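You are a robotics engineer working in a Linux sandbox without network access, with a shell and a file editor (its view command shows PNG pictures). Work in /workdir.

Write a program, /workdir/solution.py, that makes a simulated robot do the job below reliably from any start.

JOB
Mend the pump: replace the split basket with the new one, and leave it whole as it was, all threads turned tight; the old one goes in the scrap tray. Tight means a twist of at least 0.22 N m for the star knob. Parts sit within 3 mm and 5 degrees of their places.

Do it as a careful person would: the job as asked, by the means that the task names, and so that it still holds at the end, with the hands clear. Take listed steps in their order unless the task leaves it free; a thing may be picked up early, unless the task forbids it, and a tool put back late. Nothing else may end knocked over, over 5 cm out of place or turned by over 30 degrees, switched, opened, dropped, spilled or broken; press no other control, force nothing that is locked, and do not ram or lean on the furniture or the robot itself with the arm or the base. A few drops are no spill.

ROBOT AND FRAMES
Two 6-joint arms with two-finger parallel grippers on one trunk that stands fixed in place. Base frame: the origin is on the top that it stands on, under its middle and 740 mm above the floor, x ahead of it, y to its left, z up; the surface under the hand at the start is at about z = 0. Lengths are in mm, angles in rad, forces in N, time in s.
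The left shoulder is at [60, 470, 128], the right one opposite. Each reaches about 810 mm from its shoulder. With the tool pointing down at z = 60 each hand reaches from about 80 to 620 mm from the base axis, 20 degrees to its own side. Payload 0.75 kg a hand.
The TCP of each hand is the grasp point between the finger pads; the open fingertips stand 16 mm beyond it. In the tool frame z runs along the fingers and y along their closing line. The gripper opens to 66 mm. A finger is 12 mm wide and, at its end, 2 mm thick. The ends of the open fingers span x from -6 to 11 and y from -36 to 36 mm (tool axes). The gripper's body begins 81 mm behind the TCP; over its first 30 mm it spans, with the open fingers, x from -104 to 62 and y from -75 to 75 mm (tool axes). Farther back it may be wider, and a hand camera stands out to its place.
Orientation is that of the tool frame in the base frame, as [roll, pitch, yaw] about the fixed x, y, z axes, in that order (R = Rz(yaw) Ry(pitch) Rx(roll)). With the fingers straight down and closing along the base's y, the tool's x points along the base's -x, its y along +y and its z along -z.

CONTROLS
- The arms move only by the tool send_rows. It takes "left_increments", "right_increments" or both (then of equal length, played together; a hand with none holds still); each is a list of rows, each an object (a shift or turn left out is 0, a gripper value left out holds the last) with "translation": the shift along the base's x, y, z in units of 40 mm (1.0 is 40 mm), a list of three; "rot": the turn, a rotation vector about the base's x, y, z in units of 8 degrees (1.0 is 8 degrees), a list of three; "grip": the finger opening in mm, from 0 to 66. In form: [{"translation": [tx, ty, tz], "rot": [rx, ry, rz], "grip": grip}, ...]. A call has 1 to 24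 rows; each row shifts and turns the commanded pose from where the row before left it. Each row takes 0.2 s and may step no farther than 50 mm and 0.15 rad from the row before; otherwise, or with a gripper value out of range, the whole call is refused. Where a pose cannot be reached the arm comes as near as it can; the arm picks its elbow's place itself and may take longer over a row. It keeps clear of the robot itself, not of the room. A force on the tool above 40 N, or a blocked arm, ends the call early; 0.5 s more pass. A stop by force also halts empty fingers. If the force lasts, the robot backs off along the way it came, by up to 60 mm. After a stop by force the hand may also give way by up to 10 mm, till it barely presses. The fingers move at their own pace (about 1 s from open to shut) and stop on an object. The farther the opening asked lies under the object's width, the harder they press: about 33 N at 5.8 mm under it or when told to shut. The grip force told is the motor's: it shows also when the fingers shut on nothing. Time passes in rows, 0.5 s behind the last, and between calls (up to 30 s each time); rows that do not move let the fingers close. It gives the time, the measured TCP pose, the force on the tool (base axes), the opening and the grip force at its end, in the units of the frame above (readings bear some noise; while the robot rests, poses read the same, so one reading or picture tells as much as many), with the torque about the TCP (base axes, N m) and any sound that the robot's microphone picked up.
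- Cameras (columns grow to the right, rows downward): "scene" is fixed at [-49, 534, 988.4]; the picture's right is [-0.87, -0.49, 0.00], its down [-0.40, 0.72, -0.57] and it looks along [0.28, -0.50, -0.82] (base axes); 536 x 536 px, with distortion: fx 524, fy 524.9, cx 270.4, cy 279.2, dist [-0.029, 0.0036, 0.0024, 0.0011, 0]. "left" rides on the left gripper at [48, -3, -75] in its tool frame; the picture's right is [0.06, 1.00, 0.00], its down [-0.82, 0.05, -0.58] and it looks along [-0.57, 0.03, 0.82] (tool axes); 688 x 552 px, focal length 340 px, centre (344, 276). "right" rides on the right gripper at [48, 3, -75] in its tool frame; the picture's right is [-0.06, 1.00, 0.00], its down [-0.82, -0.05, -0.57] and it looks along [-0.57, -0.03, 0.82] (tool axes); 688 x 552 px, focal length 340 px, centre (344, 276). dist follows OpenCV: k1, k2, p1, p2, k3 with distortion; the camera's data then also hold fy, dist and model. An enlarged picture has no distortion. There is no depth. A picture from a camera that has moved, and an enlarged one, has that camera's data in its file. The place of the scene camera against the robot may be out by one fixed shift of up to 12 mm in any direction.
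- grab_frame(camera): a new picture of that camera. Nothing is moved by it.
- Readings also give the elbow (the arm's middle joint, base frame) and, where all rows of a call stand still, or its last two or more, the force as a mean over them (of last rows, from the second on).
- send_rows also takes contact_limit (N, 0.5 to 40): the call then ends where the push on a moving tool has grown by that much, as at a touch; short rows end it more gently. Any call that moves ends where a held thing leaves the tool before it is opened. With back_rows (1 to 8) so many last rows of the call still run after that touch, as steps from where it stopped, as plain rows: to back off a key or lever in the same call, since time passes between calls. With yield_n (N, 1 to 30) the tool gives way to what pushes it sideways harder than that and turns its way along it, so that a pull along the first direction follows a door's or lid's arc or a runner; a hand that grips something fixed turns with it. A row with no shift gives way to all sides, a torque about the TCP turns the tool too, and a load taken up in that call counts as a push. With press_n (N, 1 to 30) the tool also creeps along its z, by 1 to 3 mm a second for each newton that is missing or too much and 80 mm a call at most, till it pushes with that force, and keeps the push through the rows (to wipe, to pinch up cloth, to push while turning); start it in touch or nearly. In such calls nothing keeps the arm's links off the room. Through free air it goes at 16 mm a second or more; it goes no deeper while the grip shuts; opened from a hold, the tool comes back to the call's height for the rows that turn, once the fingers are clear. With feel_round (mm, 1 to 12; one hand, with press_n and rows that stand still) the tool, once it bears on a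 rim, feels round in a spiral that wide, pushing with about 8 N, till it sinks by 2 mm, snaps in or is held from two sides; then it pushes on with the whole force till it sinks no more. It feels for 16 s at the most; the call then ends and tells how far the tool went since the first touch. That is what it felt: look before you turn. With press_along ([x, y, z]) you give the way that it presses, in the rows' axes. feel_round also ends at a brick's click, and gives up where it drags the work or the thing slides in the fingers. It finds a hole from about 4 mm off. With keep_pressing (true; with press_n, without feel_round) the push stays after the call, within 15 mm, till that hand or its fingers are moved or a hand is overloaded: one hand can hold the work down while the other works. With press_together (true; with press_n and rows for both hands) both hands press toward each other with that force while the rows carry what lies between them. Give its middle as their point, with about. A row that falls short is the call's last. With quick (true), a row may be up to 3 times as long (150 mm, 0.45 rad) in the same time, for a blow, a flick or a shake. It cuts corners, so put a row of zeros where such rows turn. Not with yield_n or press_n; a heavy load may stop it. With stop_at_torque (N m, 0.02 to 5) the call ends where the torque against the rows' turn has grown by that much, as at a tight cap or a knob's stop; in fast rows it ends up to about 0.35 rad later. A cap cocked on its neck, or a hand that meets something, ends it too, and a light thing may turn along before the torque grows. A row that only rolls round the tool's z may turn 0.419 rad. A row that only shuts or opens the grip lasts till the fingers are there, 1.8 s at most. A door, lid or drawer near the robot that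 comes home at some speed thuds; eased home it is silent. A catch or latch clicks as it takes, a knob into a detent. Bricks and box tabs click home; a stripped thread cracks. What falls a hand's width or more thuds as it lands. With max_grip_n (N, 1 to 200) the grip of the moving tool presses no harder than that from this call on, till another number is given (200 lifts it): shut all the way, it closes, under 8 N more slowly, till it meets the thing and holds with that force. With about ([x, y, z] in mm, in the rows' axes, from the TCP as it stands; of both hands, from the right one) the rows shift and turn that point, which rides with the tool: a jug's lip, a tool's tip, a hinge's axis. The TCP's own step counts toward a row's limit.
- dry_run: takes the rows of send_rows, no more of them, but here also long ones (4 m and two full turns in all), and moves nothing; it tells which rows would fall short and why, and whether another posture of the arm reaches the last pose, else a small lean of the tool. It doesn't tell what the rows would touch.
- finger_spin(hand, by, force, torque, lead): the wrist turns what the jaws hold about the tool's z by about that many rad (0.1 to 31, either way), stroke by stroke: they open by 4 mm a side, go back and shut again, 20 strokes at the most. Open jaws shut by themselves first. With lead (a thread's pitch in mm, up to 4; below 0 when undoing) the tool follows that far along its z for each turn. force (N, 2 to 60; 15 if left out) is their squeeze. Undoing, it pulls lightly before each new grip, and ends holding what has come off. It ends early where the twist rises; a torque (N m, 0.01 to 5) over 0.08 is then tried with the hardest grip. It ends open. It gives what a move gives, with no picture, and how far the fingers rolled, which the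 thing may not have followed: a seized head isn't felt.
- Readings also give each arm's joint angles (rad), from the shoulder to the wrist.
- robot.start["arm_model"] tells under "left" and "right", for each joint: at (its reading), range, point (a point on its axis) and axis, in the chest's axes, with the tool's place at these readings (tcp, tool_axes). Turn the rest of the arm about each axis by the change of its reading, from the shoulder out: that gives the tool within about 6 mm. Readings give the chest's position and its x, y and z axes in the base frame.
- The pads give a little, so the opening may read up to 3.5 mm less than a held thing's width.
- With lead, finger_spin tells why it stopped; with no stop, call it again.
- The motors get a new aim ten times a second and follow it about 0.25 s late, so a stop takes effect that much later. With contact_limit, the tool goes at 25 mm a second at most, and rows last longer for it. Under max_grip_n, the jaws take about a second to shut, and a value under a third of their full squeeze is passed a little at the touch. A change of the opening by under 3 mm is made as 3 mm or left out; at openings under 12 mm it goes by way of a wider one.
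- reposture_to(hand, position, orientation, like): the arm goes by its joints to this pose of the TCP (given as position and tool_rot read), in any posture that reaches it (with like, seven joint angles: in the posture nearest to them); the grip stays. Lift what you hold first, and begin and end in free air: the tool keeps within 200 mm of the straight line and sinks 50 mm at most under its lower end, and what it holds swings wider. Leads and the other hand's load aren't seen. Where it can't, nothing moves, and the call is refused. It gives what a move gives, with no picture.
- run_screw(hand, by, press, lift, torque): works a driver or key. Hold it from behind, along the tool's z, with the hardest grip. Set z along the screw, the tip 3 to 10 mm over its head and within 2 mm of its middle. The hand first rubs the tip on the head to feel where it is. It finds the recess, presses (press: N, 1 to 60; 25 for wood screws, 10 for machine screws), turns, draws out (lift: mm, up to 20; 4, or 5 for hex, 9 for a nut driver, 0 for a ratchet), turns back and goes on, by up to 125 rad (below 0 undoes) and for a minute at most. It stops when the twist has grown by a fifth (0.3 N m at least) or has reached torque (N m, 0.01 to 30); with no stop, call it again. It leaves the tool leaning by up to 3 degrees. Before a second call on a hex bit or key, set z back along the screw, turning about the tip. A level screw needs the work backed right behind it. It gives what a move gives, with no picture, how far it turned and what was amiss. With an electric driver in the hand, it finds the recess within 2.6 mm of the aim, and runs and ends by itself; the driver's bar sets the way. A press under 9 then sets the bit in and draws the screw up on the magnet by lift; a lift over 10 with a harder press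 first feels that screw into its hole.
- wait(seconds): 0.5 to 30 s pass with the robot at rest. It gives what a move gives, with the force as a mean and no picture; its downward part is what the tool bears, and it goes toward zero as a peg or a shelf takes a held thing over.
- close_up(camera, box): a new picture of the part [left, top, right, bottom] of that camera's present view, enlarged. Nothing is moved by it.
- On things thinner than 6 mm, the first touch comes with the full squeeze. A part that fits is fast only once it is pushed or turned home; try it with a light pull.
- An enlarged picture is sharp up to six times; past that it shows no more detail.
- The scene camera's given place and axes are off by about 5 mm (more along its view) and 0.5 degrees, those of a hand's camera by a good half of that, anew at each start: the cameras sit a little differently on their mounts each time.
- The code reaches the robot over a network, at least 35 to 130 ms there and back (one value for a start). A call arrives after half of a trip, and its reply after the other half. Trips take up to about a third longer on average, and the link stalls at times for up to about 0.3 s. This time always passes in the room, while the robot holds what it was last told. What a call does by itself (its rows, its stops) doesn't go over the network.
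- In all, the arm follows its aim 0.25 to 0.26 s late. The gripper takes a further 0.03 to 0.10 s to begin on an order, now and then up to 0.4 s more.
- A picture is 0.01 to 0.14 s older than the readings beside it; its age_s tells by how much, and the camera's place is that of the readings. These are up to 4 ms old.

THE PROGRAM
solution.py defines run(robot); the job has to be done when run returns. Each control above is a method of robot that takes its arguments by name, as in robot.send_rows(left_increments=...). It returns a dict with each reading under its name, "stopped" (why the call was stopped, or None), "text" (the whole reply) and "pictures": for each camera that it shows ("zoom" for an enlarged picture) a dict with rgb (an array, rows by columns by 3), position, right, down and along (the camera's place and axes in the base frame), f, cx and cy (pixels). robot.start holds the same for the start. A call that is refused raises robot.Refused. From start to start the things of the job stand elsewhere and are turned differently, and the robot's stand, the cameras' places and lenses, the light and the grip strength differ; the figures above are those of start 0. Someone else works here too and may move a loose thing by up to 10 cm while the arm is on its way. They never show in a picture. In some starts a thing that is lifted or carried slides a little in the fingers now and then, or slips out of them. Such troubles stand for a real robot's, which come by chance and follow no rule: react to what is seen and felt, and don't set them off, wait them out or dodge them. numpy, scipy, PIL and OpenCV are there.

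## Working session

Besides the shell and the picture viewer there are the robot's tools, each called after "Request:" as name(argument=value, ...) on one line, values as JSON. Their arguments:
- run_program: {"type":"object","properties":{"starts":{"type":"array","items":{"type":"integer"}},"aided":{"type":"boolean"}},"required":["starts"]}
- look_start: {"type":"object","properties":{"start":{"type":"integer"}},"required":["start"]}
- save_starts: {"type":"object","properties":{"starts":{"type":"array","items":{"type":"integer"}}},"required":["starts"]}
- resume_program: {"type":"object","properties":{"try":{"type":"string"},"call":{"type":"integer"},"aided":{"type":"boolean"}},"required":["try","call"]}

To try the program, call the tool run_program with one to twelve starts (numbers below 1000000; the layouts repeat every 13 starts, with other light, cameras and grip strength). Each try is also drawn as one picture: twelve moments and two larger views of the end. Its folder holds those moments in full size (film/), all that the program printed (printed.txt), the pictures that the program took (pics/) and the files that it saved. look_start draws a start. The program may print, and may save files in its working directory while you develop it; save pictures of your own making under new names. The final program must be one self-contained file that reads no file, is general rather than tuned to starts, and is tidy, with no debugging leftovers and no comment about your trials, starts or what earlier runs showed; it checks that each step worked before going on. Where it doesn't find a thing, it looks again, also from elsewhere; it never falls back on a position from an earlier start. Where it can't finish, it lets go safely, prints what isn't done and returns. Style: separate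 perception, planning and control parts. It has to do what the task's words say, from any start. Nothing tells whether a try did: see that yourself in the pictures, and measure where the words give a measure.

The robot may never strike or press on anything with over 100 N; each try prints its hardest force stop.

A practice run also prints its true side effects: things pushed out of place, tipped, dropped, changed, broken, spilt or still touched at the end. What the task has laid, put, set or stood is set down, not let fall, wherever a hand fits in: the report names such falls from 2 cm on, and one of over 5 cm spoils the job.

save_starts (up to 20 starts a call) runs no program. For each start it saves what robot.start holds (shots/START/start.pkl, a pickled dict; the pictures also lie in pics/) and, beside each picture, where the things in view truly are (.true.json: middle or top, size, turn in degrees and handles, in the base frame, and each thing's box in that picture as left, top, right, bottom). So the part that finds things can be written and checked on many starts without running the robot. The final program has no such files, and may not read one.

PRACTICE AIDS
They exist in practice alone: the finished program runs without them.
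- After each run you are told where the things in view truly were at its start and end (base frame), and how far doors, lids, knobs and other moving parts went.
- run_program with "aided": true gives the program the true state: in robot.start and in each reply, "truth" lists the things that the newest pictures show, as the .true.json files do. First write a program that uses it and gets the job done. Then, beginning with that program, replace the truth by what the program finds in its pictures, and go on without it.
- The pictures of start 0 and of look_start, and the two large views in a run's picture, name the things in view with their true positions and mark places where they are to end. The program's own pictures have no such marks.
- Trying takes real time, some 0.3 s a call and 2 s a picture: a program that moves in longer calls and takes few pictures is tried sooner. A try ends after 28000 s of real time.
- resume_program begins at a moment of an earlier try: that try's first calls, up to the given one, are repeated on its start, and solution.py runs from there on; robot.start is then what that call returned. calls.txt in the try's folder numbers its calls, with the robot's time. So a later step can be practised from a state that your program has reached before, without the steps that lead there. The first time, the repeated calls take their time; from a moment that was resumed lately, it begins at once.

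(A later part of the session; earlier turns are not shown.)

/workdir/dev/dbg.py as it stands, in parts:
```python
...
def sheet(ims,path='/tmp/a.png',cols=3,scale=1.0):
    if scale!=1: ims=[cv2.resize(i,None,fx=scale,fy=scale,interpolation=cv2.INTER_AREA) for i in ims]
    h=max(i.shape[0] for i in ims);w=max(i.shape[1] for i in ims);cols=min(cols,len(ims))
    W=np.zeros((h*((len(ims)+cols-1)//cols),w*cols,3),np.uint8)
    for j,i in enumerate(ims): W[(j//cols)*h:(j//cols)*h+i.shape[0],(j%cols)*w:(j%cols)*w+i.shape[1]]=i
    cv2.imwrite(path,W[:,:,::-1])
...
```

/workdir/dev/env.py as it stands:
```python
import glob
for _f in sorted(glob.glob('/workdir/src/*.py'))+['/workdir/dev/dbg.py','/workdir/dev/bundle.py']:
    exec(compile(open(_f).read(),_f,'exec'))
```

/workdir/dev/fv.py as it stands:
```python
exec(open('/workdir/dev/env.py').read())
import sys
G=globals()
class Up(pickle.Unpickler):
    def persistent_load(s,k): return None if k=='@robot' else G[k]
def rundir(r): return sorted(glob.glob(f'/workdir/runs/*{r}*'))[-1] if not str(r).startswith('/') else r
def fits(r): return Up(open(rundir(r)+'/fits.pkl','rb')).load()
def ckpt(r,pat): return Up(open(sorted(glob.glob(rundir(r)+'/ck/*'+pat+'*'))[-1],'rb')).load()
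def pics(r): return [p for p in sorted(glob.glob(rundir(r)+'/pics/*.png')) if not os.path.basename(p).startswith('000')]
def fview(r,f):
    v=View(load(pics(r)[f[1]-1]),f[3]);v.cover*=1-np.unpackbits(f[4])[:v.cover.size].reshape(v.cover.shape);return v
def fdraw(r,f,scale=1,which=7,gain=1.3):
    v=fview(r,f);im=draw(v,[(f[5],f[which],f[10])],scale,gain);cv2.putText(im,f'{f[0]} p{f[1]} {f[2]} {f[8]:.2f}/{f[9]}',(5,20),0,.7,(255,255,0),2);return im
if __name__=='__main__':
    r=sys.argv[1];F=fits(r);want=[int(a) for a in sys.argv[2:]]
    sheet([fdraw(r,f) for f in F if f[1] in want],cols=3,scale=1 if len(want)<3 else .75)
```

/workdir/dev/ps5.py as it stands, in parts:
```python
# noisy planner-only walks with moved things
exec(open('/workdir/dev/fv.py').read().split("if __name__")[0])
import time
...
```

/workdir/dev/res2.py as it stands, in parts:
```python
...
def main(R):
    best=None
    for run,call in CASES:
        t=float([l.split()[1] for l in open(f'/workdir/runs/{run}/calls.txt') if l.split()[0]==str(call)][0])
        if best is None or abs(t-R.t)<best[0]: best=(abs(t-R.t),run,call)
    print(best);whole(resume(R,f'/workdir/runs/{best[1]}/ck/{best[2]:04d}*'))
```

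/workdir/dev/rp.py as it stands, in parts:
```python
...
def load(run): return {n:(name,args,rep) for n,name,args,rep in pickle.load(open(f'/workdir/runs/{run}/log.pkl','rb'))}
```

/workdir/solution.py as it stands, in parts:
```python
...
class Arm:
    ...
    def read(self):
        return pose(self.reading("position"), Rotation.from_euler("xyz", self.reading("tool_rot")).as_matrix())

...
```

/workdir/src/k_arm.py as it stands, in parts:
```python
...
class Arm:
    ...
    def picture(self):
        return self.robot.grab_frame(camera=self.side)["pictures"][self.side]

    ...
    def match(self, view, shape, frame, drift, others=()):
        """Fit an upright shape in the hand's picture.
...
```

Request:
run_program(starts=[308,309,310,311,312,313,314,315,316,317,318,320])

```text
start 308: the program ran to its end; ended at 1071 s after 533 calls; force stops 0; side effects: none; picture: runs/054_start308/film.png
truly, at the start (base frame, mm): pool pump middle [186.0, 13.0, 117.0], turned -88.0 degrees; new basket middle [383.0, -212.0, 64.0], turned -4.0 degrees; strainer lid middle [184.0, 86.0, 184.0], turned -88.0 degrees; clamp bar middle [184.0, 86.0, 216.0], turned 2.0 degrees; star knob middle [100.0, 83.0, 237.0], turned -88.0 degrees; star knob middle [268.0, 88.0, 237.0], turned -88.0 degrees; split basket middle [184.0, 86.0, 117.0], turned -88.0 degrees; scrap tray top [400.0, 285.0, 4.0], turned -90.0 degrees; scrap tray middle [400.0, 285.0, 18.0], turned -90.0 degrees
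truly, at the end (base frame, mm): pool pump middle [186.0, 13.0, 117.0], turned -88.0 degrees; new basket middle [183.0, 87.0, 117.0], turned -88.0 degrees; strainer lid middle [184.0, 86.0, 184.0], turned -83.0 degrees; clamp bar middle [183.0, 86.0, 216.0], turned 1.0 degrees; star knob middle [100.0, 83.0, 237.0], turned -67.0 degrees; star knob middle [268.0, 88.0, 237.0], turned 19.0 degrees; split basket middle [389.0, 286.0, 68.0], turned -89.0 degrees; scrap tray middle [400.0, 285.0, 18.0], turned -90.0 degrees
truly, parts that move: garden sliding door slides from 0 (shut) to 1250 (open) mm: 1250 at the start, 1250 to 1250 on the way, 1250 at the end

start 309: the program ran to its end; ended at 1402 s after 630 calls; force stops 0; side effects: none; picture: runs/054_start309/film.png
truly, at the start (base frame, mm): pool pump middle [237.0, -148.0, 117.0], turned -63.0 degrees; new basket middle [296.0, -483.0, 64.0], turned -90.0 degrees; strainer lid middle [204.0, -83.0, 184.0], turned -63.0 degrees; clamp bar middle [204.0, -83.0, 216.0], turned 27.0 degrees; star knob middle [129.0, -121.0, 237.0], turned -63.0 degrees; star knob middle [280.0, -46.0, 237.0], turned -63.0 degrees; split basket middle [204.0, -83.0, 117.0], turned -63.0 degrees; scrap tray top [400.0, 185.0, 4.0], turned -90.0 degrees; garden sliding door middle [567.0, 763.0, 394.0], slid to 1250.0 (shut 0.0, open 1250.0); scrap tray middle [400.0, 185.0, 18.0], turned -90.0 degrees; leaflet middle [624.0, 262.0, 133.0], turned -86.0 degrees
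truly, at the end (base frame, mm): pool pump middle [236.0, -148.0, 117.0], turned -63.0 degrees; new basket middle [203.0, -83.0, 117.0], turned -63.0 degrees; strainer lid middle [203.0, -83.0, 184.0], turned -56.0 degrees; clamp bar middle [202.0, -83.0, 216.0], turned 27.0 degrees; star knob middle [128.0, -121.0, 237.0], turned -51.0 degrees; star knob middle [278.0, -45.0, 237.0], turned -62.0 degrees; split basket middle [400.0, 184.0, 68.0], turned -11.0 degrees; scrap tray top [400.0, 185.0, 4.0], turned -90.0 degrees; garden sliding door middle [567.0, 763.0, 394.0], slid to 1250.0 (shut 0.0, open 1250.0)
truly, parts that move: garden sliding door slides from 0 (shut) to 1250 (open) mm: 1250 at the start, 1250 to 1250 on the way, 1250 at the end

start 310: the program ran to its end; ended at 1179 s after 594 calls; force stops 0; side effects: none; picture: runs/054_start310/film.png
truly, at the start (base frame, mm): pool pump middle [250.0, 153.0, 117.0], turned 135.0 degrees; new basket middle [-44.0, 135.0, 64.0], turned -27.0 degrees; strainer lid middle [302.0, 102.0, 184.0], turned 135.0 degrees; clamp bar middle [302.0, 102.0, 216.0], turned -135.0 degrees; star knob middle [361.0, 161.0, 237.0], turned 135.0 degrees; star knob middle [243.0, 42.0, 237.0], turned 135.0 degrees; split basket middle [302.0, 102.0, 117.0], turned 135.0 degrees; scrap tray top [0.0, -185.0, 4.0], turned 90.0 degrees
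truly, at the end (base frame, mm): pool pump middle [250.0, 154.0, 117.0], turned 136.0 degrees; new basket middle [303.0, 103.0, 117.0], turned -44.0 degrees; strainer lid middle [302.0, 104.0, 184.0], turned 128.0 degrees; clamp bar middle [303.0, 104.0, 216.0], turned -134.0 degrees; star knob middle [361.0, 164.0, 237.0], turned 158.0 degrees; star knob middle [244.0, 43.0, 237.0], turned 140.0 degrees; split basket middle [-4.0, -186.0, 68.0], turned -138.0 degrees; scrap tray top [0.0, -185.0, 4.0], turned 90.0 degrees
While bringing the strainer lid to the seat: stopped in row 7 (left hand): the held thing left the tool; the commanded pose is now the measured one.

start 311: the program ran to its end; ended at 1036 s after 533 calls; force stops 0; side effects: none; picture: runs/054_start311/film.png
truly, at the start (base frame, mm): pool pump middle [179.0, 60.0, 117.0], turned -83.0 degrees; new basket middle [376.0, -27.0, 64.0], turned 12.0 degrees; strainer lid middle [170.0, 132.0, 184.0], turned -83.0 degrees; clamp bar middle [170.0, 132.0, 216.0], turned 7.0 degrees; star knob middle [87.0, 122.0, 237.0], turned -83.0 degrees; star knob middle [253.0, 142.0, 237.0], turned -83.0 degrees; split basket middle [170.0, 132.0, 117.0], turned -83.0 degrees; scrap tray top [400.0, 285.0, 4.0], turned -90.0 degrees; scrap tray middle [400.0, 285.0, 18.0], turned -90.0 degrees
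truly, at the end (base frame, mm): pool pump middle [180.0, 60.0, 117.0], turned -83.0 degrees; new basket middle [171.0, 131.0, 117.0], turned -84.0 degrees; strainer lid middle [170.0, 133.0, 184.0], turned -83.0 degrees; clamp bar middle [170.0, 133.0, 216.0], turned 6.0 degrees; star knob middle [88.0, 123.0, 237.0], turned -2.0 degrees; star knob middle [255.0, 142.0, 237.0], turned -160.0 degrees; split basket middle [389.0, 294.0, 68.0], turned -88.0 degrees; scrap tray top [400.0, 285.0, 4.0], turned -90.0 degrees; scrap tray middle [400.0, 285.0, 18.0], turned -90.0 degrees; leaflet middle [650.0, 365.0, 133.0], turned -85.0 degrees
truly, parts that move: garden sliding door slides from 0 (shut) to 1250 (open) mm: 1250 at the start, 1250 to 1250 on the way, 1250 at the end

start 312: the program ran to its end; ended at 1790 s after 655 calls; force stops 0; side effects: none; picture: runs/054_start312/film.png
truly, at the start (base frame, mm): pool pump middle [240.0, -79.0, 117.0], turned -102.0 degrees; new basket middle [305.0, -381.0, 64.0], turned -6.0 degrees; strainer lid middle [255.0, -8.0, 184.0], turned -102.0 degrees; clamp bar middle [255.0, -8.0, 216.0], turned -12.0 degrees; star knob middle [173.0, 10.0, 237.0], turned -102.0 degrees; star knob middle [337.0, -25.0, 237.0], turned -102.0 degrees; split basket middle [255.0, -8.0, 117.0], turned -102.0 degrees; scrap tray top [300.0, 235.0, 4.0], turned -90.0 degrees; garden sliding door middle [467.0, 813.0, 394.0], slid to 1250.0 (shut 0.0, open 1250.0); scrap tray middle [300.0, 235.0, 18.0], turned -90.0 degrees; leaflet middle [529.0, 191.0, 133.0], turned -92.0 degrees
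truly, at the end (base frame, mm): pool pump middle [240.0, -79.0, 117.0], turned -102.0 degrees; new basket middle [256.0, -7.0, 117.0], turned -102.0 degrees; strainer lid middle [254.0, -8.0, 184.0], turned -103.0 degrees; clamp bar middle [254.0, -6.0, 216.0], turned -12.0 degrees; star knob middle [173.0, 10.0, 237.0], turned -80.0 degrees; star knob middle [337.0, -25.0, 237.0], turned -128.0 degrees; split basket middle [302.0, 236.0, 68.0], turned -44.0 degrees; scrap tray top [300.0, 235.0, 4.0], turned -90.0 degrees; garden sliding door middle [467.0, 813.0, 394.0], slid to 1250.0 (shut 0.0, open 1250.0); scrap tray middle [300.0, 235.0, 18.0], turned -90.0 degrees; leaflet middle [529.0, 191.0, 133.0], turned -92.0 degrees
truly, parts that move: garden sliding door slides from 0 (shut) to 1250 (open) mm: 1250 at the start, 1250 to 1250 on the way, 1250 at the end
While bringing the new basket to the seat: the new basket is not where it was.

start 313: the program ran to its end; ended at 1134 s after 547 calls; force stops 0; side effects: none; picture: runs/054_start313/film.png
truly, at the start (base frame, mm): pool pump middle [179.0, 27.0, 117.0], turned -92.0 degrees; new basket middle [367.0, -331.0, 64.0], turned -114.0 degrees; strainer lid middle [183.0, 100.0, 184.0], turned -92.0 degrees; clamp bar middle [183.0, 100.0, 216.0], turned -2.0 degrees; star knob middle [99.0, 103.0, 237.0], turned -92.0 degrees; star knob middle [266.0, 96.0, 237.0], turned -92.0 degrees; split basket middle [183.0, 100.0, 117.0], turned -92.0 degrees; scrap tray top [420.0, -12.0, 4.0], turned 120.0 degrees
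truly, at the end (base frame, mm): pool pump middle [180.0, 27.0, 117.0], turned -93.0 degrees; new basket middle [183.0, 99.0, 117.0], turned -92.0 degrees; strainer lid middle [183.0, 100.0, 184.0], turned -93.0 degrees; clamp bar middle [184.0, 101.0, 216.0], turned -3.0 degrees; star knob middle [99.0, 104.0, 237.0], turned -80.0 degrees; star knob middle [267.0, 96.0, 237.0], turned -77.0 degrees; split basket middle [421.0, -13.0, 68.0], turned -24.0 degrees; scrap tray top [420.0, -12.0, 4.0], turned 120.0 degrees; garden sliding door middle [567.0, 763.0, 394.0], slid to 1250.0 (shut 0.0, open 1250.0)
truly, parts that move: garden sliding door slides from 0 (shut) to 1250 (open) mm: 1250 at the start, 1250 to 1250 on the way, 1250 at the end

start 314: the program ran to its end; ended at 2113 s after 785 calls; force stops 0; side effects: none; picture: runs/054_start314/film.png
truly, at the start (base frame, mm): pool pump middle [328.0, -125.0, 117.0], turned -146.0 degrees; new basket middle [263.0, -365.0, 64.0], turned 88.0 degrees; strainer lid middle [388.0, -84.0, 184.0], turned -146.0 degrees; clamp bar middle [388.0, -84.0, 216.0], turned -56.0 degrees; star knob middle [341.0, -14.0, 237.0], turned -146.0 degrees; star knob middle [436.0, -153.0, 237.0], turned -146.0 degrees; split basket middle [388.0, -84.0, 117.0], turned -146.0 degrees; scrap tray top [400.0, 185.0, 4.0], turned -90.0 degrees; garden sliding door middle [567.0, 763.0, 394.0], slid to 1250.0 (shut 0.0, open 1250.0); leaflet middle [612.0, 310.0, 133.0], turned -92.0 degrees; scrap tray middle [400.0, 185.0, 18.0], turned -90.0 degrees
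truly, at the end (base frame, mm): pool pump middle [328.0, -126.0, 117.0], turned -146.0 degrees; new basket middle [389.0, -84.0, 117.0], turned -146.0 degrees; strainer lid middle [389.0, -84.0, 184.0], turned -145.0 degrees; clamp bar middle [388.0, -86.0, 216.0], turned -56.0 degrees; star knob middle [341.0, -15.0, 237.0], turned -137.0 degrees; star knob middle [435.0, -155.0, 237.0], turned -141.0 degrees; split basket middle [389.0, 187.0, 68.0], turned -132.0 degrees; garden sliding door middle [567.0, 763.0, 394.0], slid to 1250.0 (shut 0.0, open 1250.0); leaflet middle [612.0, 310.0, 133.0], turned -92.0 degrees
truly, parts that move: garden sliding door slides from 0 (shut) to 1250 (open) mm: 1250 at the start, 1250 to 1250 on the way, 1250 at the end
While bringing the new basket to the seat: the new basket is not where it was.

start 315: the program ran to its end; ended at 1337 s after 611 calls; force stops 0; side effects: none; picture: runs/054_start315/film.png
truly, at the start (base frame, mm): pool pump middle [199.0, -110.0, 117.0], turned -98.0 degrees; new basket middle [459.0, -138.0, 64.0], turned 78.0 degrees; strainer lid middle [209.0, -38.0, 184.0], turned -98.0 degrees; clamp bar middle [209.0, -38.0, 216.0], turned -8.0 degrees; star knob middle [126.0, -27.0, 237.0], turned -98.0 degrees; star knob middle [292.0, -49.0, 237.0], turned -98.0 degrees; split basket middle [209.0, -38.0, 117.0], turned -98.0 degrees; scrap tray top [431.0, 130.0, 4.0], turned 73.0 degrees; leaflet middle [644.0, 360.0, 133.0], turned -91.0 degrees
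truly, at the end (base frame, mm): pool pump middle [200.0, -111.0, 117.0], turned -98.0 degrees; new basket middle [210.0, -37.0, 117.0], turned 82.0 degrees; strainer lid middle [209.0, -39.0, 184.0], turned -98.0 degrees; clamp bar middle [209.0, -38.0, 216.0], turned -8.0 degrees; star knob middle [126.0, -27.0, 237.0], turned -75.0 degrees; star knob middle [293.0, -49.0, 237.0], turned -116.0 degrees; split basket middle [433.0, 130.0, 68.0], turned -42.0 degrees; scrap tray top [431.0, 130.0, 4.0], turned 73.0 degrees; leaflet middle [644.0, 360.0, 133.0], turned -91.0 degrees
While bringing the clamp bar to the seat: the clamp bar is not where it was.

start 316: the program ran to its end; ended at 1437 s after 633 calls; force stops 0; side effects: none; picture: runs/054_start316/film.png
truly, at the start (base frame, mm): pool pump middle [236.0, -118.0, 117.0], turned -82.0 degrees; new basket middle [340.0, -390.0, 64.0], turned -94.0 degrees; strainer lid middle [226.0, -46.0, 184.0], turned -82.0 degrees; clamp bar middle [226.0, -46.0, 216.0], turned 8.0 degrees; star knob middle [143.0, -57.0, 237.0], turned -82.0 degrees; star knob middle [310.0, -35.0, 237.0], turned -82.0 degrees; split basket middle [226.0, -46.0, 117.0], turned -82.0 degrees; scrap tray top [400.0, 185.0, 4.0], turned -90.0 degrees; garden sliding door middle [567.0, 763.0, 394.0], slid to 1250.0 (shut 0.0, open 1250.0); leaflet middle [617.0, 316.0, 133.0], turned -88.0 degrees; scrap tray middle [400.0, 185.0, 18.0], turned -90.0 degrees
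truly, at the end (base frame, mm): pool pump middle [236.0, -118.0, 117.0], turned -82.0 degrees; new basket middle [226.0, -45.0, 117.0], turned 98.0 degrees; strainer lid middle [225.0, -47.0, 184.0], turned -82.0 degrees; clamp bar middle [227.0, -45.0, 216.0], turned 8.0 degrees; star knob middle [143.0, -58.0, 237.0], turned -60.0 degrees; star knob middle [309.0, -34.0, 237.0], turned -82.0 degrees; split basket middle [401.0, 186.0, 68.0], turned -40.0 degrees; garden sliding door middle [567.0, 763.0, 394.0], slid to 1250.0 (shut 0.0, open 1250.0); leaflet middle [617.0, 316.0, 133.0], turned -88.0 degrees
truly, parts that move: garden sliding door slides from 0 (shut) to 1250 (open) mm: 1250 at the start, 1250 to 1250 on the way, 1250 at the end
While bringing the strainer lid to the seat: the strainer lid is not where it was.

start 317: the program ran to its end; ended at 1455 s after 639 calls; force stops 0; side effects: none; picture: runs/054_start317/film.png
truly, at the start (base frame, mm): pool pump middle [191.0, -97.0, 117.0], turned -85.0 degrees; new basket middle [431.0, -334.0, 64.0], turned -77.0 degrees; strainer lid middle [184.0, -24.0, 184.0], turned -85.0 degrees; clamp bar middle [184.0, -24.0, 216.0], turned 5.0 degrees; star knob middle [101.0, -32.0, 237.0], turned -85.0 degrees; star knob middle [268.0, -16.0, 237.0], turned -85.0 degrees; split basket middle [184.0, -24.0, 117.0], turned -85.0 degrees; scrap tray top [400.0, 185.0, 4.0], turned -90.0 degrees; garden sliding door middle [567.0, 763.0, 394.0], slid to 1250.0 (shut 0.0, open 1250.0); scrap tray middle [400.0, 185.0, 18.0], turned -90.0 degrees
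truly, at the end (base frame, mm): pool pump middle [190.0, -98.0, 117.0], turned -84.0 degrees; new basket middle [182.0, -25.0, 117.0], turned 93.0 degrees; strainer lid middle [181.0, -25.0, 184.0], turned -83.0 degrees; clamp bar middle [183.0, -25.0, 216.0], turned 5.0 degrees; star knob middle [99.0, -34.0, 237.0], turned -63.0 degrees; star knob middle [266.0, -17.0, 237.0], turned -121.0 degrees; split basket middle [402.0, 185.0, 68.0], turned -40.0 degrees; garden sliding door middle [567.0, 763.0, 394.0], slid to 1250.0 (shut 0.0, open 1250.0)
truly, parts that move: garden sliding door slides from 0 (shut) to 1250 (open) mm: 1250 at the start, 1250 to 1250 on the way, 1250 at the end

start 318: the program ran to its end; ended at 1581 s after 652 calls; force stops 0; side effects: none; picture: runs/054_start318/film.png
truly, at the start (base frame, mm): pool pump middle [272.0, -103.0, 117.0], turned -85.0 degrees; new basket middle [339.0, -468.0, 64.0], turned -84.0 degrees; strainer lid middle [265.0, -30.0, 184.0], turned -85.0 degrees; clamp bar middle [265.0, -30.0, 216.0], turned 5.0 degrees; star knob middle [182.0, -38.0, 237.0], turned -85.0 degrees; star knob middle [349.0, -22.0, 237.0], turned -85.0 degrees; split basket middle [265.0, -30.0, 117.0], turned -85.0 degrees; scrap tray top [400.0, 185.0, 4.0], turned -90.0 degrees; garden sliding door middle [567.0, 763.0, 394.0], slid to 1250.0 (shut 0.0, open 1250.0); scrap tray middle [400.0, 185.0, 18.0], turned -90.0 degrees
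truly, at the end (base frame, mm): pool pump middle [270.0, -104.0, 117.0], turned -84.0 degrees; new basket middle [262.0, -30.0, 117.0], turned 96.0 degrees; strainer lid middle [262.0, -32.0, 184.0], turned -84.0 degrees; clamp bar middle [262.0, -32.0, 216.0], turned 6.0 degrees; star knob middle [179.0, -41.0, 237.0], turned -57.0 degrees; star knob middle [346.0, -22.0, 237.0], turned -91.0 degrees; split basket middle [397.0, 181.0, 68.0], turned -39.0 degrees; garden sliding door middle [567.0, 763.0, 394.0], slid to 1250.0 (shut 0.0, open 1250.0)
truly, parts that move: garden sliding door slides from 0 (shut) to 1250 (open) mm: 1250 at the start, 1250 to 1250 on the way, 1250 at the end
While bringing the new basket to the seat: the new basket is not where it was.

start 320: the program ran to its end; ended at 1962 s after 760 calls; force stops 0; side effects: none; picture: runs/054_start320/film.png
truly, at the start (base frame, mm): pool pump middle [261.0, -70.0, 117.0], turned -90.0 degrees; new basket middle [76.0, -212.0, 64.0], turned 17.0 degrees; strainer lid middle [261.0, 3.0, 184.0], turned -90.0 degrees; clamp bar middle [261.0, 3.0, 216.0], turned 0.0 degrees; star knob middle [177.0, 3.0, 237.0], turned -90.0 degrees; star knob middle [345.0, 3.0, 237.0], turned -90.0 degrees; split basket middle [261.0, 3.0, 117.0], turned -90.0 degrees; scrap tray top [250.0, 235.0, 4.0], turned -90.0 degrees; leaflet middle [463.0, 339.0, 133.0], turned -87.0 degrees; garden sliding door middle [417.0, 813.0, 394.0], slid to 1250.0 (shut 0.0, open 1250.0); scrap tray middle [250.0, 235.0, 18.0], turned -90.0 degrees
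truly, at the end (base frame, mm): pool pump middle [260.0, -71.0, 117.0], turned -90.0 degrees; new basket middle [261.0, 2.0, 117.0], turned -90.0 degrees; strainer lid middle [259.0, 2.0, 184.0], turned -90.0 degrees; clamp bar middle [260.0, 2.0, 216.0], turned 0.0 degrees; star knob middle [176.0, 2.0, 237.0], turned -81.0 degrees; star knob middle [344.0, 2.0, 237.0], turned -89.0 degrees; split basket middle [242.0, 229.0, 68.0], turned -52.0 degrees; scrap tray top [250.0, 235.0, 4.0], turned -90.0 degrees; leaflet middle [463.0, 339.0, 133.0], turned -87.0 degrees; garden sliding door middle [417.0, 813.0, 394.0], slid to 1250.0 (shut 0.0, open 1250.0); scrap tray middle [250.0, 235.0, 18.0], turned -90.0 degrees
truly, parts that move: garden sliding door slides from 0 (shut) to 1250 (open) mm: 1250 at the start, 1250 to 1250 on the way, 1250 at the end
```

```bash
cd /workdir && cmp solution.py bak/solution_054.py && ls runs/054_start308/film | tr '\n' ' ' && python3 - <<'EOF'
exec(open('dev/fv.py').read().split("if __name__")[0])
ims=[]
for d in sorted(glob.glob('/workdir/runs/054_*')):
    F=sorted(glob.glob(d+'/film/*.png'))
    F=[f for f in F if cv2.imread(f).shape[:2]==cv2.imread(F[0]).shape[:2]]
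    for f,t in ((F[0],'start'),(F[11] if len(F)>11 else F[-1],'end')):
        im=cv2.imread(f)[:,:,::-1].copy();cv2.putText(im,d[-3:]+' '+t,(5,35),0,1.2,(255,0,255),3);ims.append(im)
sheet(ims,cols=6,scale=.58)
EOF
```

```text
00_0s.png 01_33s.png 02_99s.png 03_177s.png 04_262s.png 05_422s.png 06_501s.png 07_612s.png 08_699s.png 09_810s.png 10_1033s.png 11_1071s.png 
```

View /tmp/a.png

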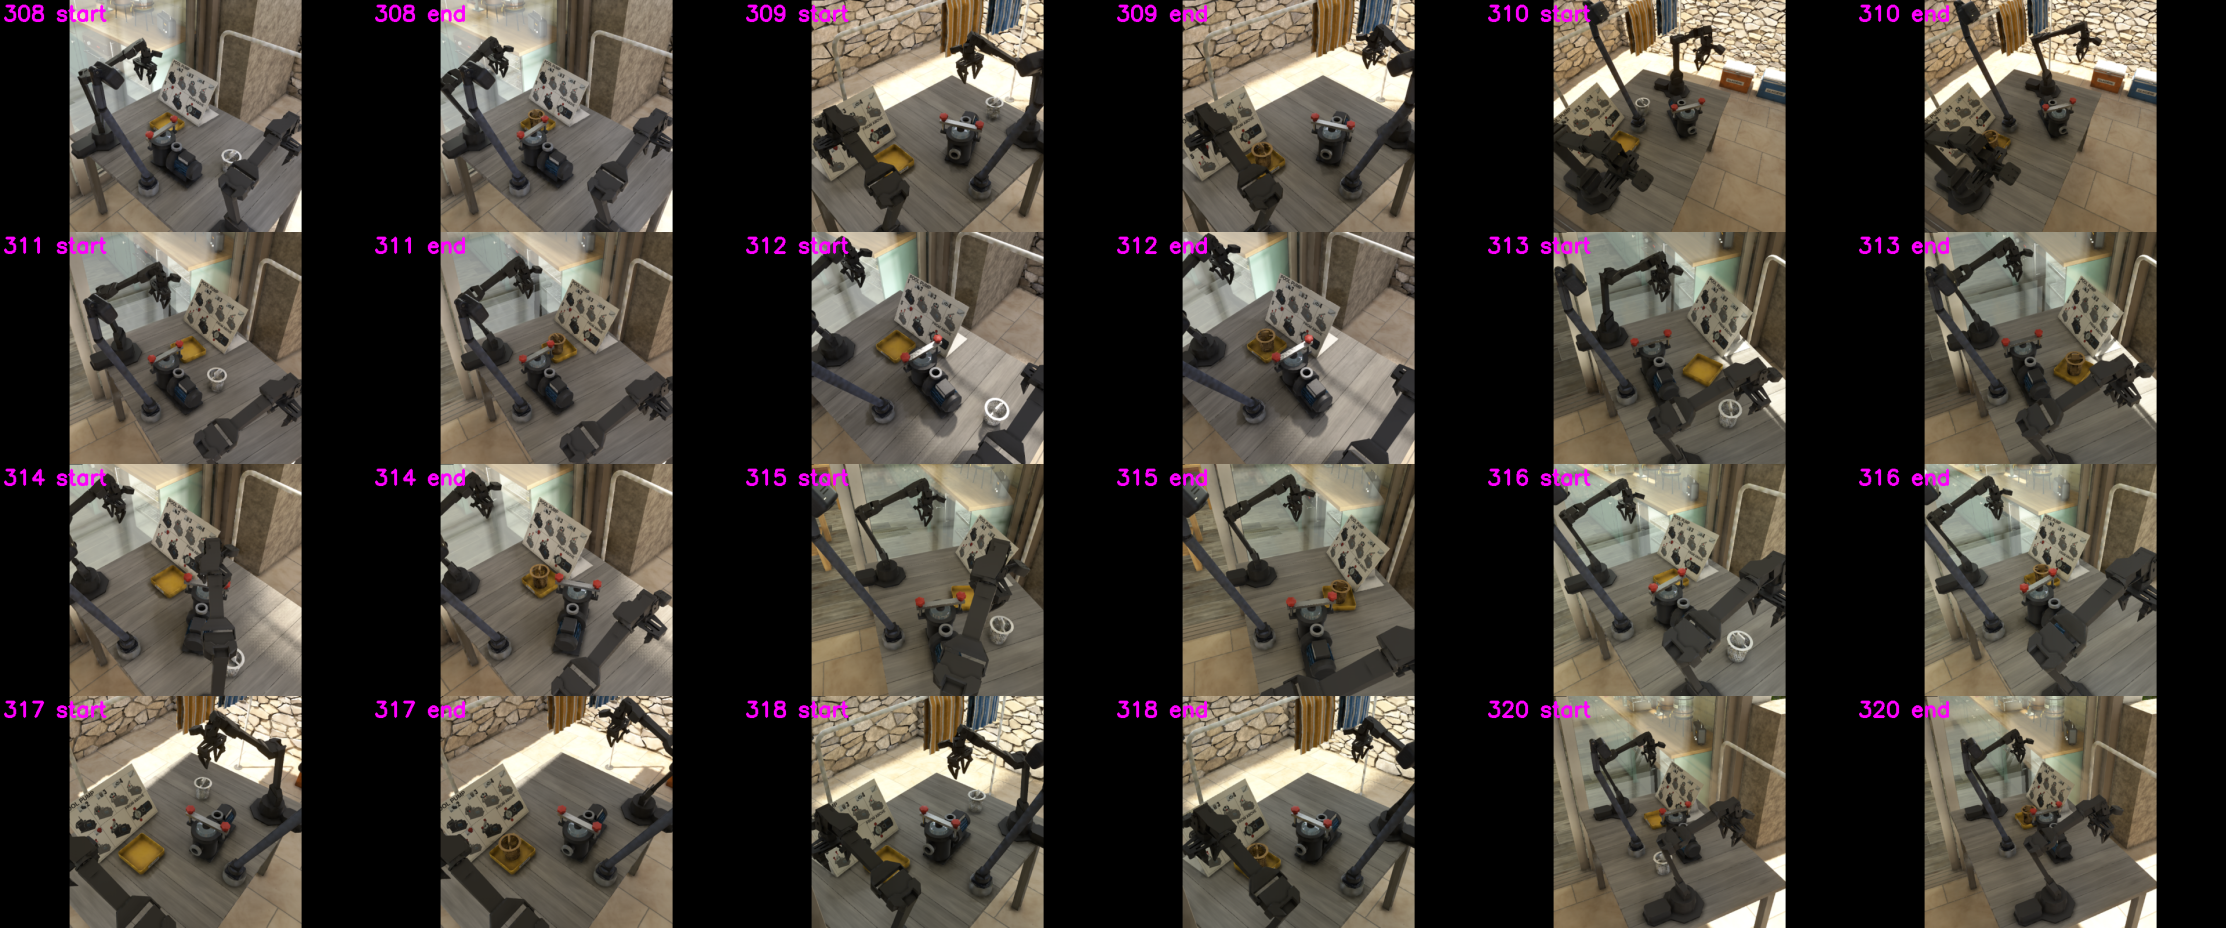

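```bash
cd /workdir && python3 - <<'EOF'
exec(open('dev/fv.py').read().split("if __name__")[0])
ims=[]
for r in ('054_start308','054_start309'):
    P=pics(r);calls=[l.split() for l in open(rundir(r)+'/calls.txt')];g=[(int(c[0]),float(c[1])) for c in calls if c[3]=='grab_frame']
    S=[(c,p) for c,p in zip(g,P) if 'scene' in p]
    print(r,[c for c,p in S])
    sel=S[-18:-4]
    for c,p in sel:
        d=load(p);im=np.clip(d['rgb']*1.4,0,255).astype(np.uint8)[100:480,60:500].copy();cv2.putText(im,f'{r[-3:]} {c[0]}',(5,30),0,1,(255,0,255),2);ims.append(im)
sheet(ims,cols=7,scale=.65)
EOF
```

```text
054_start308 [(9, 10.5), (16, 33.2), (17, 33.5), (21, 41.8), (25, 47.7), (28, 52.6), (31, 57.3), (34, 62.1), (36, 73.1), (76, 178.9), (88, 193.7), (129, 301.3), (142, 317.6), (157, 356.9), (170, 373.4), (186, 421.9), (199, 438.0), (215, 475.5), (231, 501.6), (250, 548.6), (271, 581.7), (288, 633.6), (306, 660.7), (320, 698.6), (346, 736.5), (362, 766.0), (436, 902.1), (450, 927.3), (532, 1065.9)]
054_start309 [(10, 14.2), (17, 37.0), (18, 37.2), (21, 40.7), (25, 47.2), (28, 52.1), (31, 57.0), (34, 61.9), (36, 70.6), (123, 352.4), (135, 367.8), (176, 475.5), (188, 491.0), (203, 525.1), (216, 541.3), (233, 575.6), (245, 590.3), (265, 634.1), (280, 654.7), (295, 695.6), (313, 723.9), (327, 750.0), (342, 770.6), (357, 797.7), (380, 829.8), (396, 860.6), (530, 1216.6), (547, 1254.2), (629, 1397.6)]
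```

View /tmp/a.png

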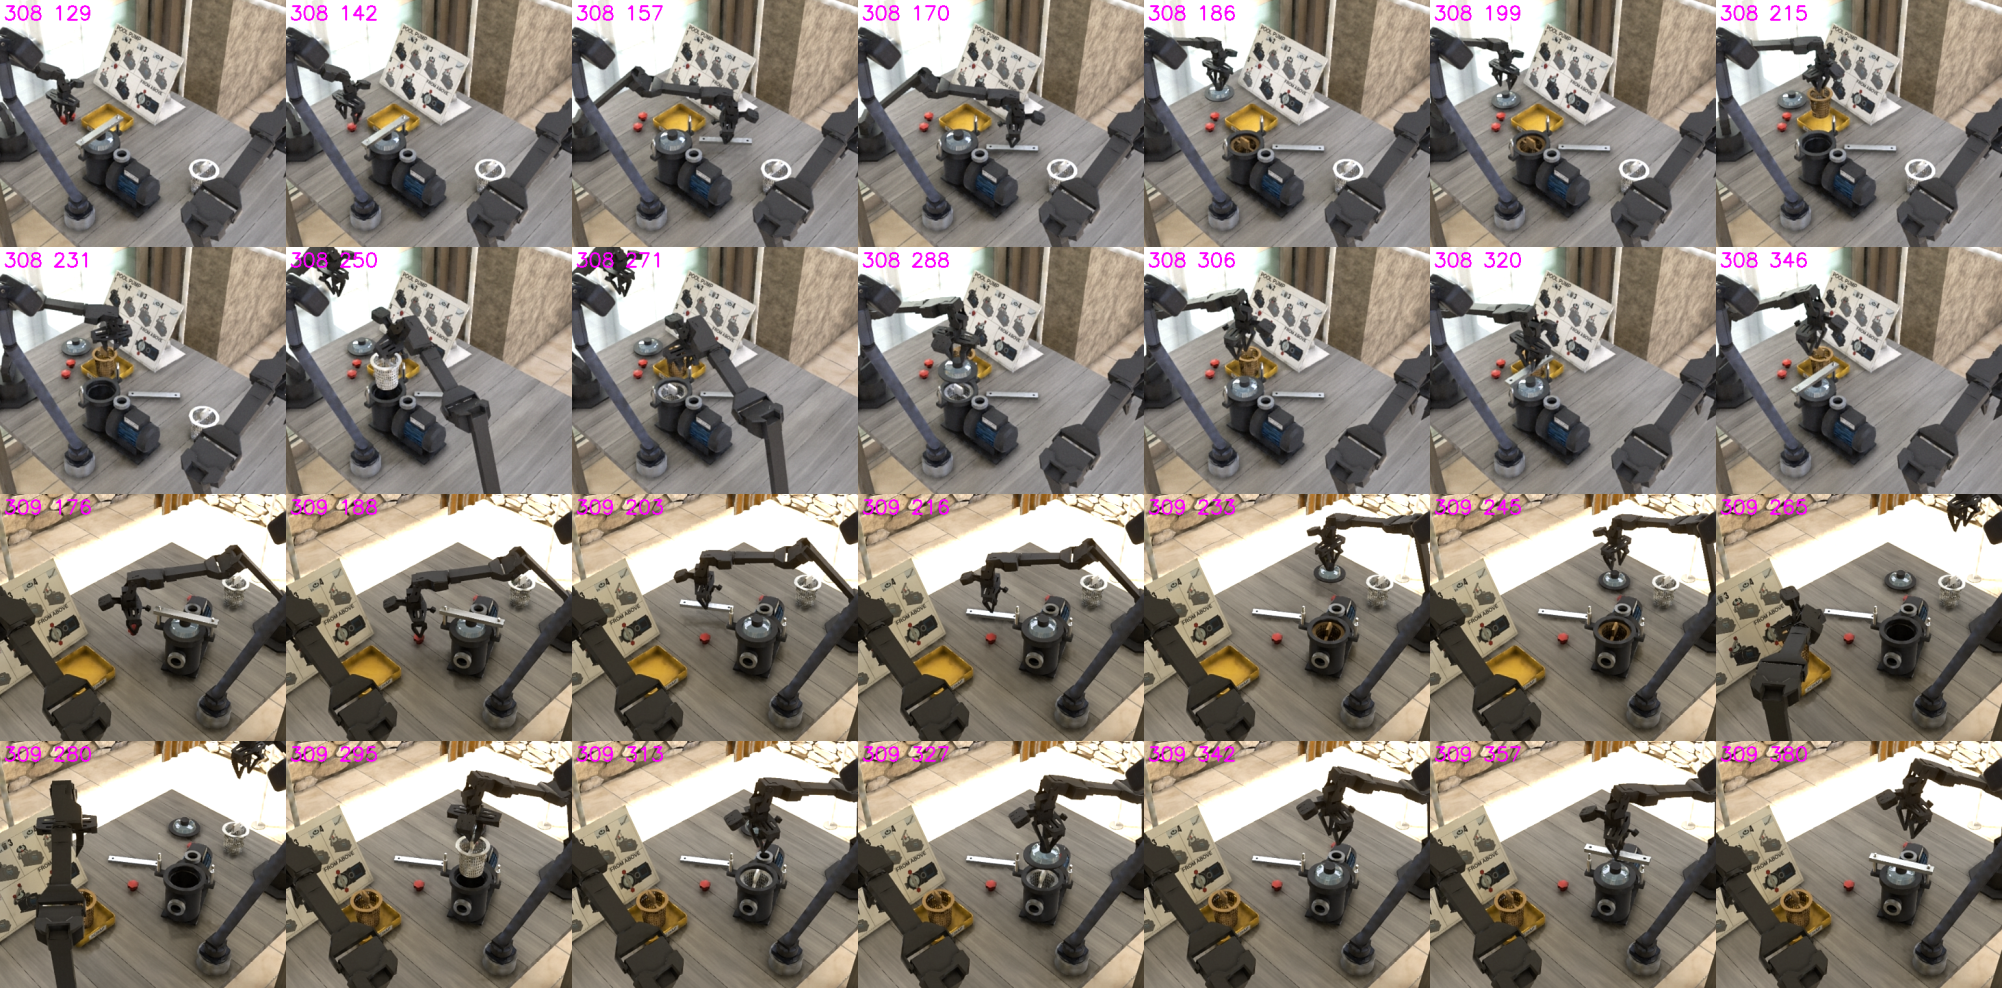

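```bash
cd /workdir && cat > /tmp/ly.py <<'EOF'
import re,glob,sys,numpy as np,ast,pickle
w=lambda a:(a+180)%360-180
rows=[]
for d in sorted(sum([glob.glob(f'runs/{p}_*') for p in sys.argv[1:]],[])):
    try: L=open(d+'/notes.txt').read().split('\n');log=pickle.load(open(d+'/log.pkl','rb'))
    except Exception: continue
    seq=[];mish=False;step=''
    for l in L:
        if '=====' in l: step=l
        if 'lid' in step and ('SEARCH' in l or 'FOLLOWED' in l): mish=True
        m=re.match(r' *(\d+) +(held strainer lid|strainer lid believed) \[(.*?)\] true (\[.*?\])( hold|$)',l)
        if m:
            T=ast.literal_eval(m[4])
            if T: seq.append((int(m[1]),'h' if m[2][0]=='h' else 's',w(T[0][1]-float(m[3].split()[3]))))
    ys=[]
    for n,name,k,r in log:
        t=r.get('truth')
        if t is None: continue
        t=t['things'] if isinstance(t,dict) else t
        a=[x['yaw'] for x in t if x['name']=='strainer lid'];b=[x['yaw'] for x in t if x['name']=='pool pump']
        if a and b: ys.append((n,w(a[0]-b[0])))
    if not seq or not ys: continue
    seated=[y for n,y in ys if n>=seq[-1][0]]
    rows.append((d[5:],mish,seated[0] if seated else None,ys[-1][1],' '.join('%s%.0f'%(k,e) for n,k,e in seq)))
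for r in rows:
    if abs(r[3])>=3: print(*r)
ok=[r for r in rows if not r[1] and r[2] is not None]
print(len(ok),'rms at seating %.1f'%np.sqrt(np.mean([r[2]**2 for r in ok])),'rms change after %.1f'%np.sqrt(np.mean([w(r[3]-r[2])**2 for r in ok])))
EOF
python3 /tmp/ly.py 034 039 044 046 050 053
```

```text
034_start143 True -23.0 -24.0 s-2 h-1 h-2 s-2 s-2 s-174 s-174 s-174 s-174 h-175 h-175 h-174 s-174
034_start146 True -160.0 -160.0 s-1 h-0 h-0 s-0 s-0 s-0 s-156 s-156 s-156 s-156 h-156 h-160 h-160 s-161
034_start147 False 2.0 3.0 s-1 h-1 h-1 s-1 s-1 s-1 h-1 h1 h1 s1
034_start149 True -171.0 -171.0 s2 h1 h1 s1 s1 s-169 s-169 s-169 s-169 h-169 h-169 h-169 s-169
034_start150 True -90.0 -90.0 s1 h1 h2 s1 s1 s-88 s-88 s-88 s-88 h-88 h-89 h-89 s-89
034_start152 False -3.0 -3.0 s1 h1 h0 s1 s1 s1 h2 h-2 h-2 s-2
039_start177 True -140.0 -140.0 s0 h0 h0 s0 s0 s-139 s-139 s-139 s-139 h-139 h-138 h-139 s-139
039_start179 False 5.0 6.0 s0 h0 h2 s2 s2 s2 h2 h5 h5 s5
039_start184 True -4.0 -5.0 s-1 h-1 h-1 s-1 s-1 s175 s175 s175 s175 h175 h175 h175 s175
044_start226 True -134.0 -134.0 s-1 h-1 h-0 s-1 s-1 s-136 s-136 s-136 s-136 h-136 h-136 s-135 s-135 s-135 h-135 h-135 h-135 s-135
044_start229 False 4.0 4.0 s0 h3 h3 s3 s3 s3 h4 h4 h4 s4
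044_start230 True -40.0 -39.0 s1 h0 h1 s0 s0 s-38 s-38 s-38 s-38 h-38 h-39 h-38 s-39
050_start273 False -3.0 -4.0 s-3 s-3 h-3 h-4 h-3 s-3
52 rms at seating 1.4 rms change after 0.6
```

```bash
cd /workdir && cmp solution.py bak/solution_054.py && echo "identical to last run version" && python3 -c "import ast;ast.parse(open('solution.py').read());print('parses')" && wc -l solution.py && grep -nE "open\(|np\.load|pickle|imread|imwrite|truth|\.save\(" solution.py | head; ls -d */ | head -30
```

```text
identical to last run version
parses
2631 solution.py
__pycache__/
bak/
dev/
pics/
runs/
shots/
src/
start0/
tools/
```

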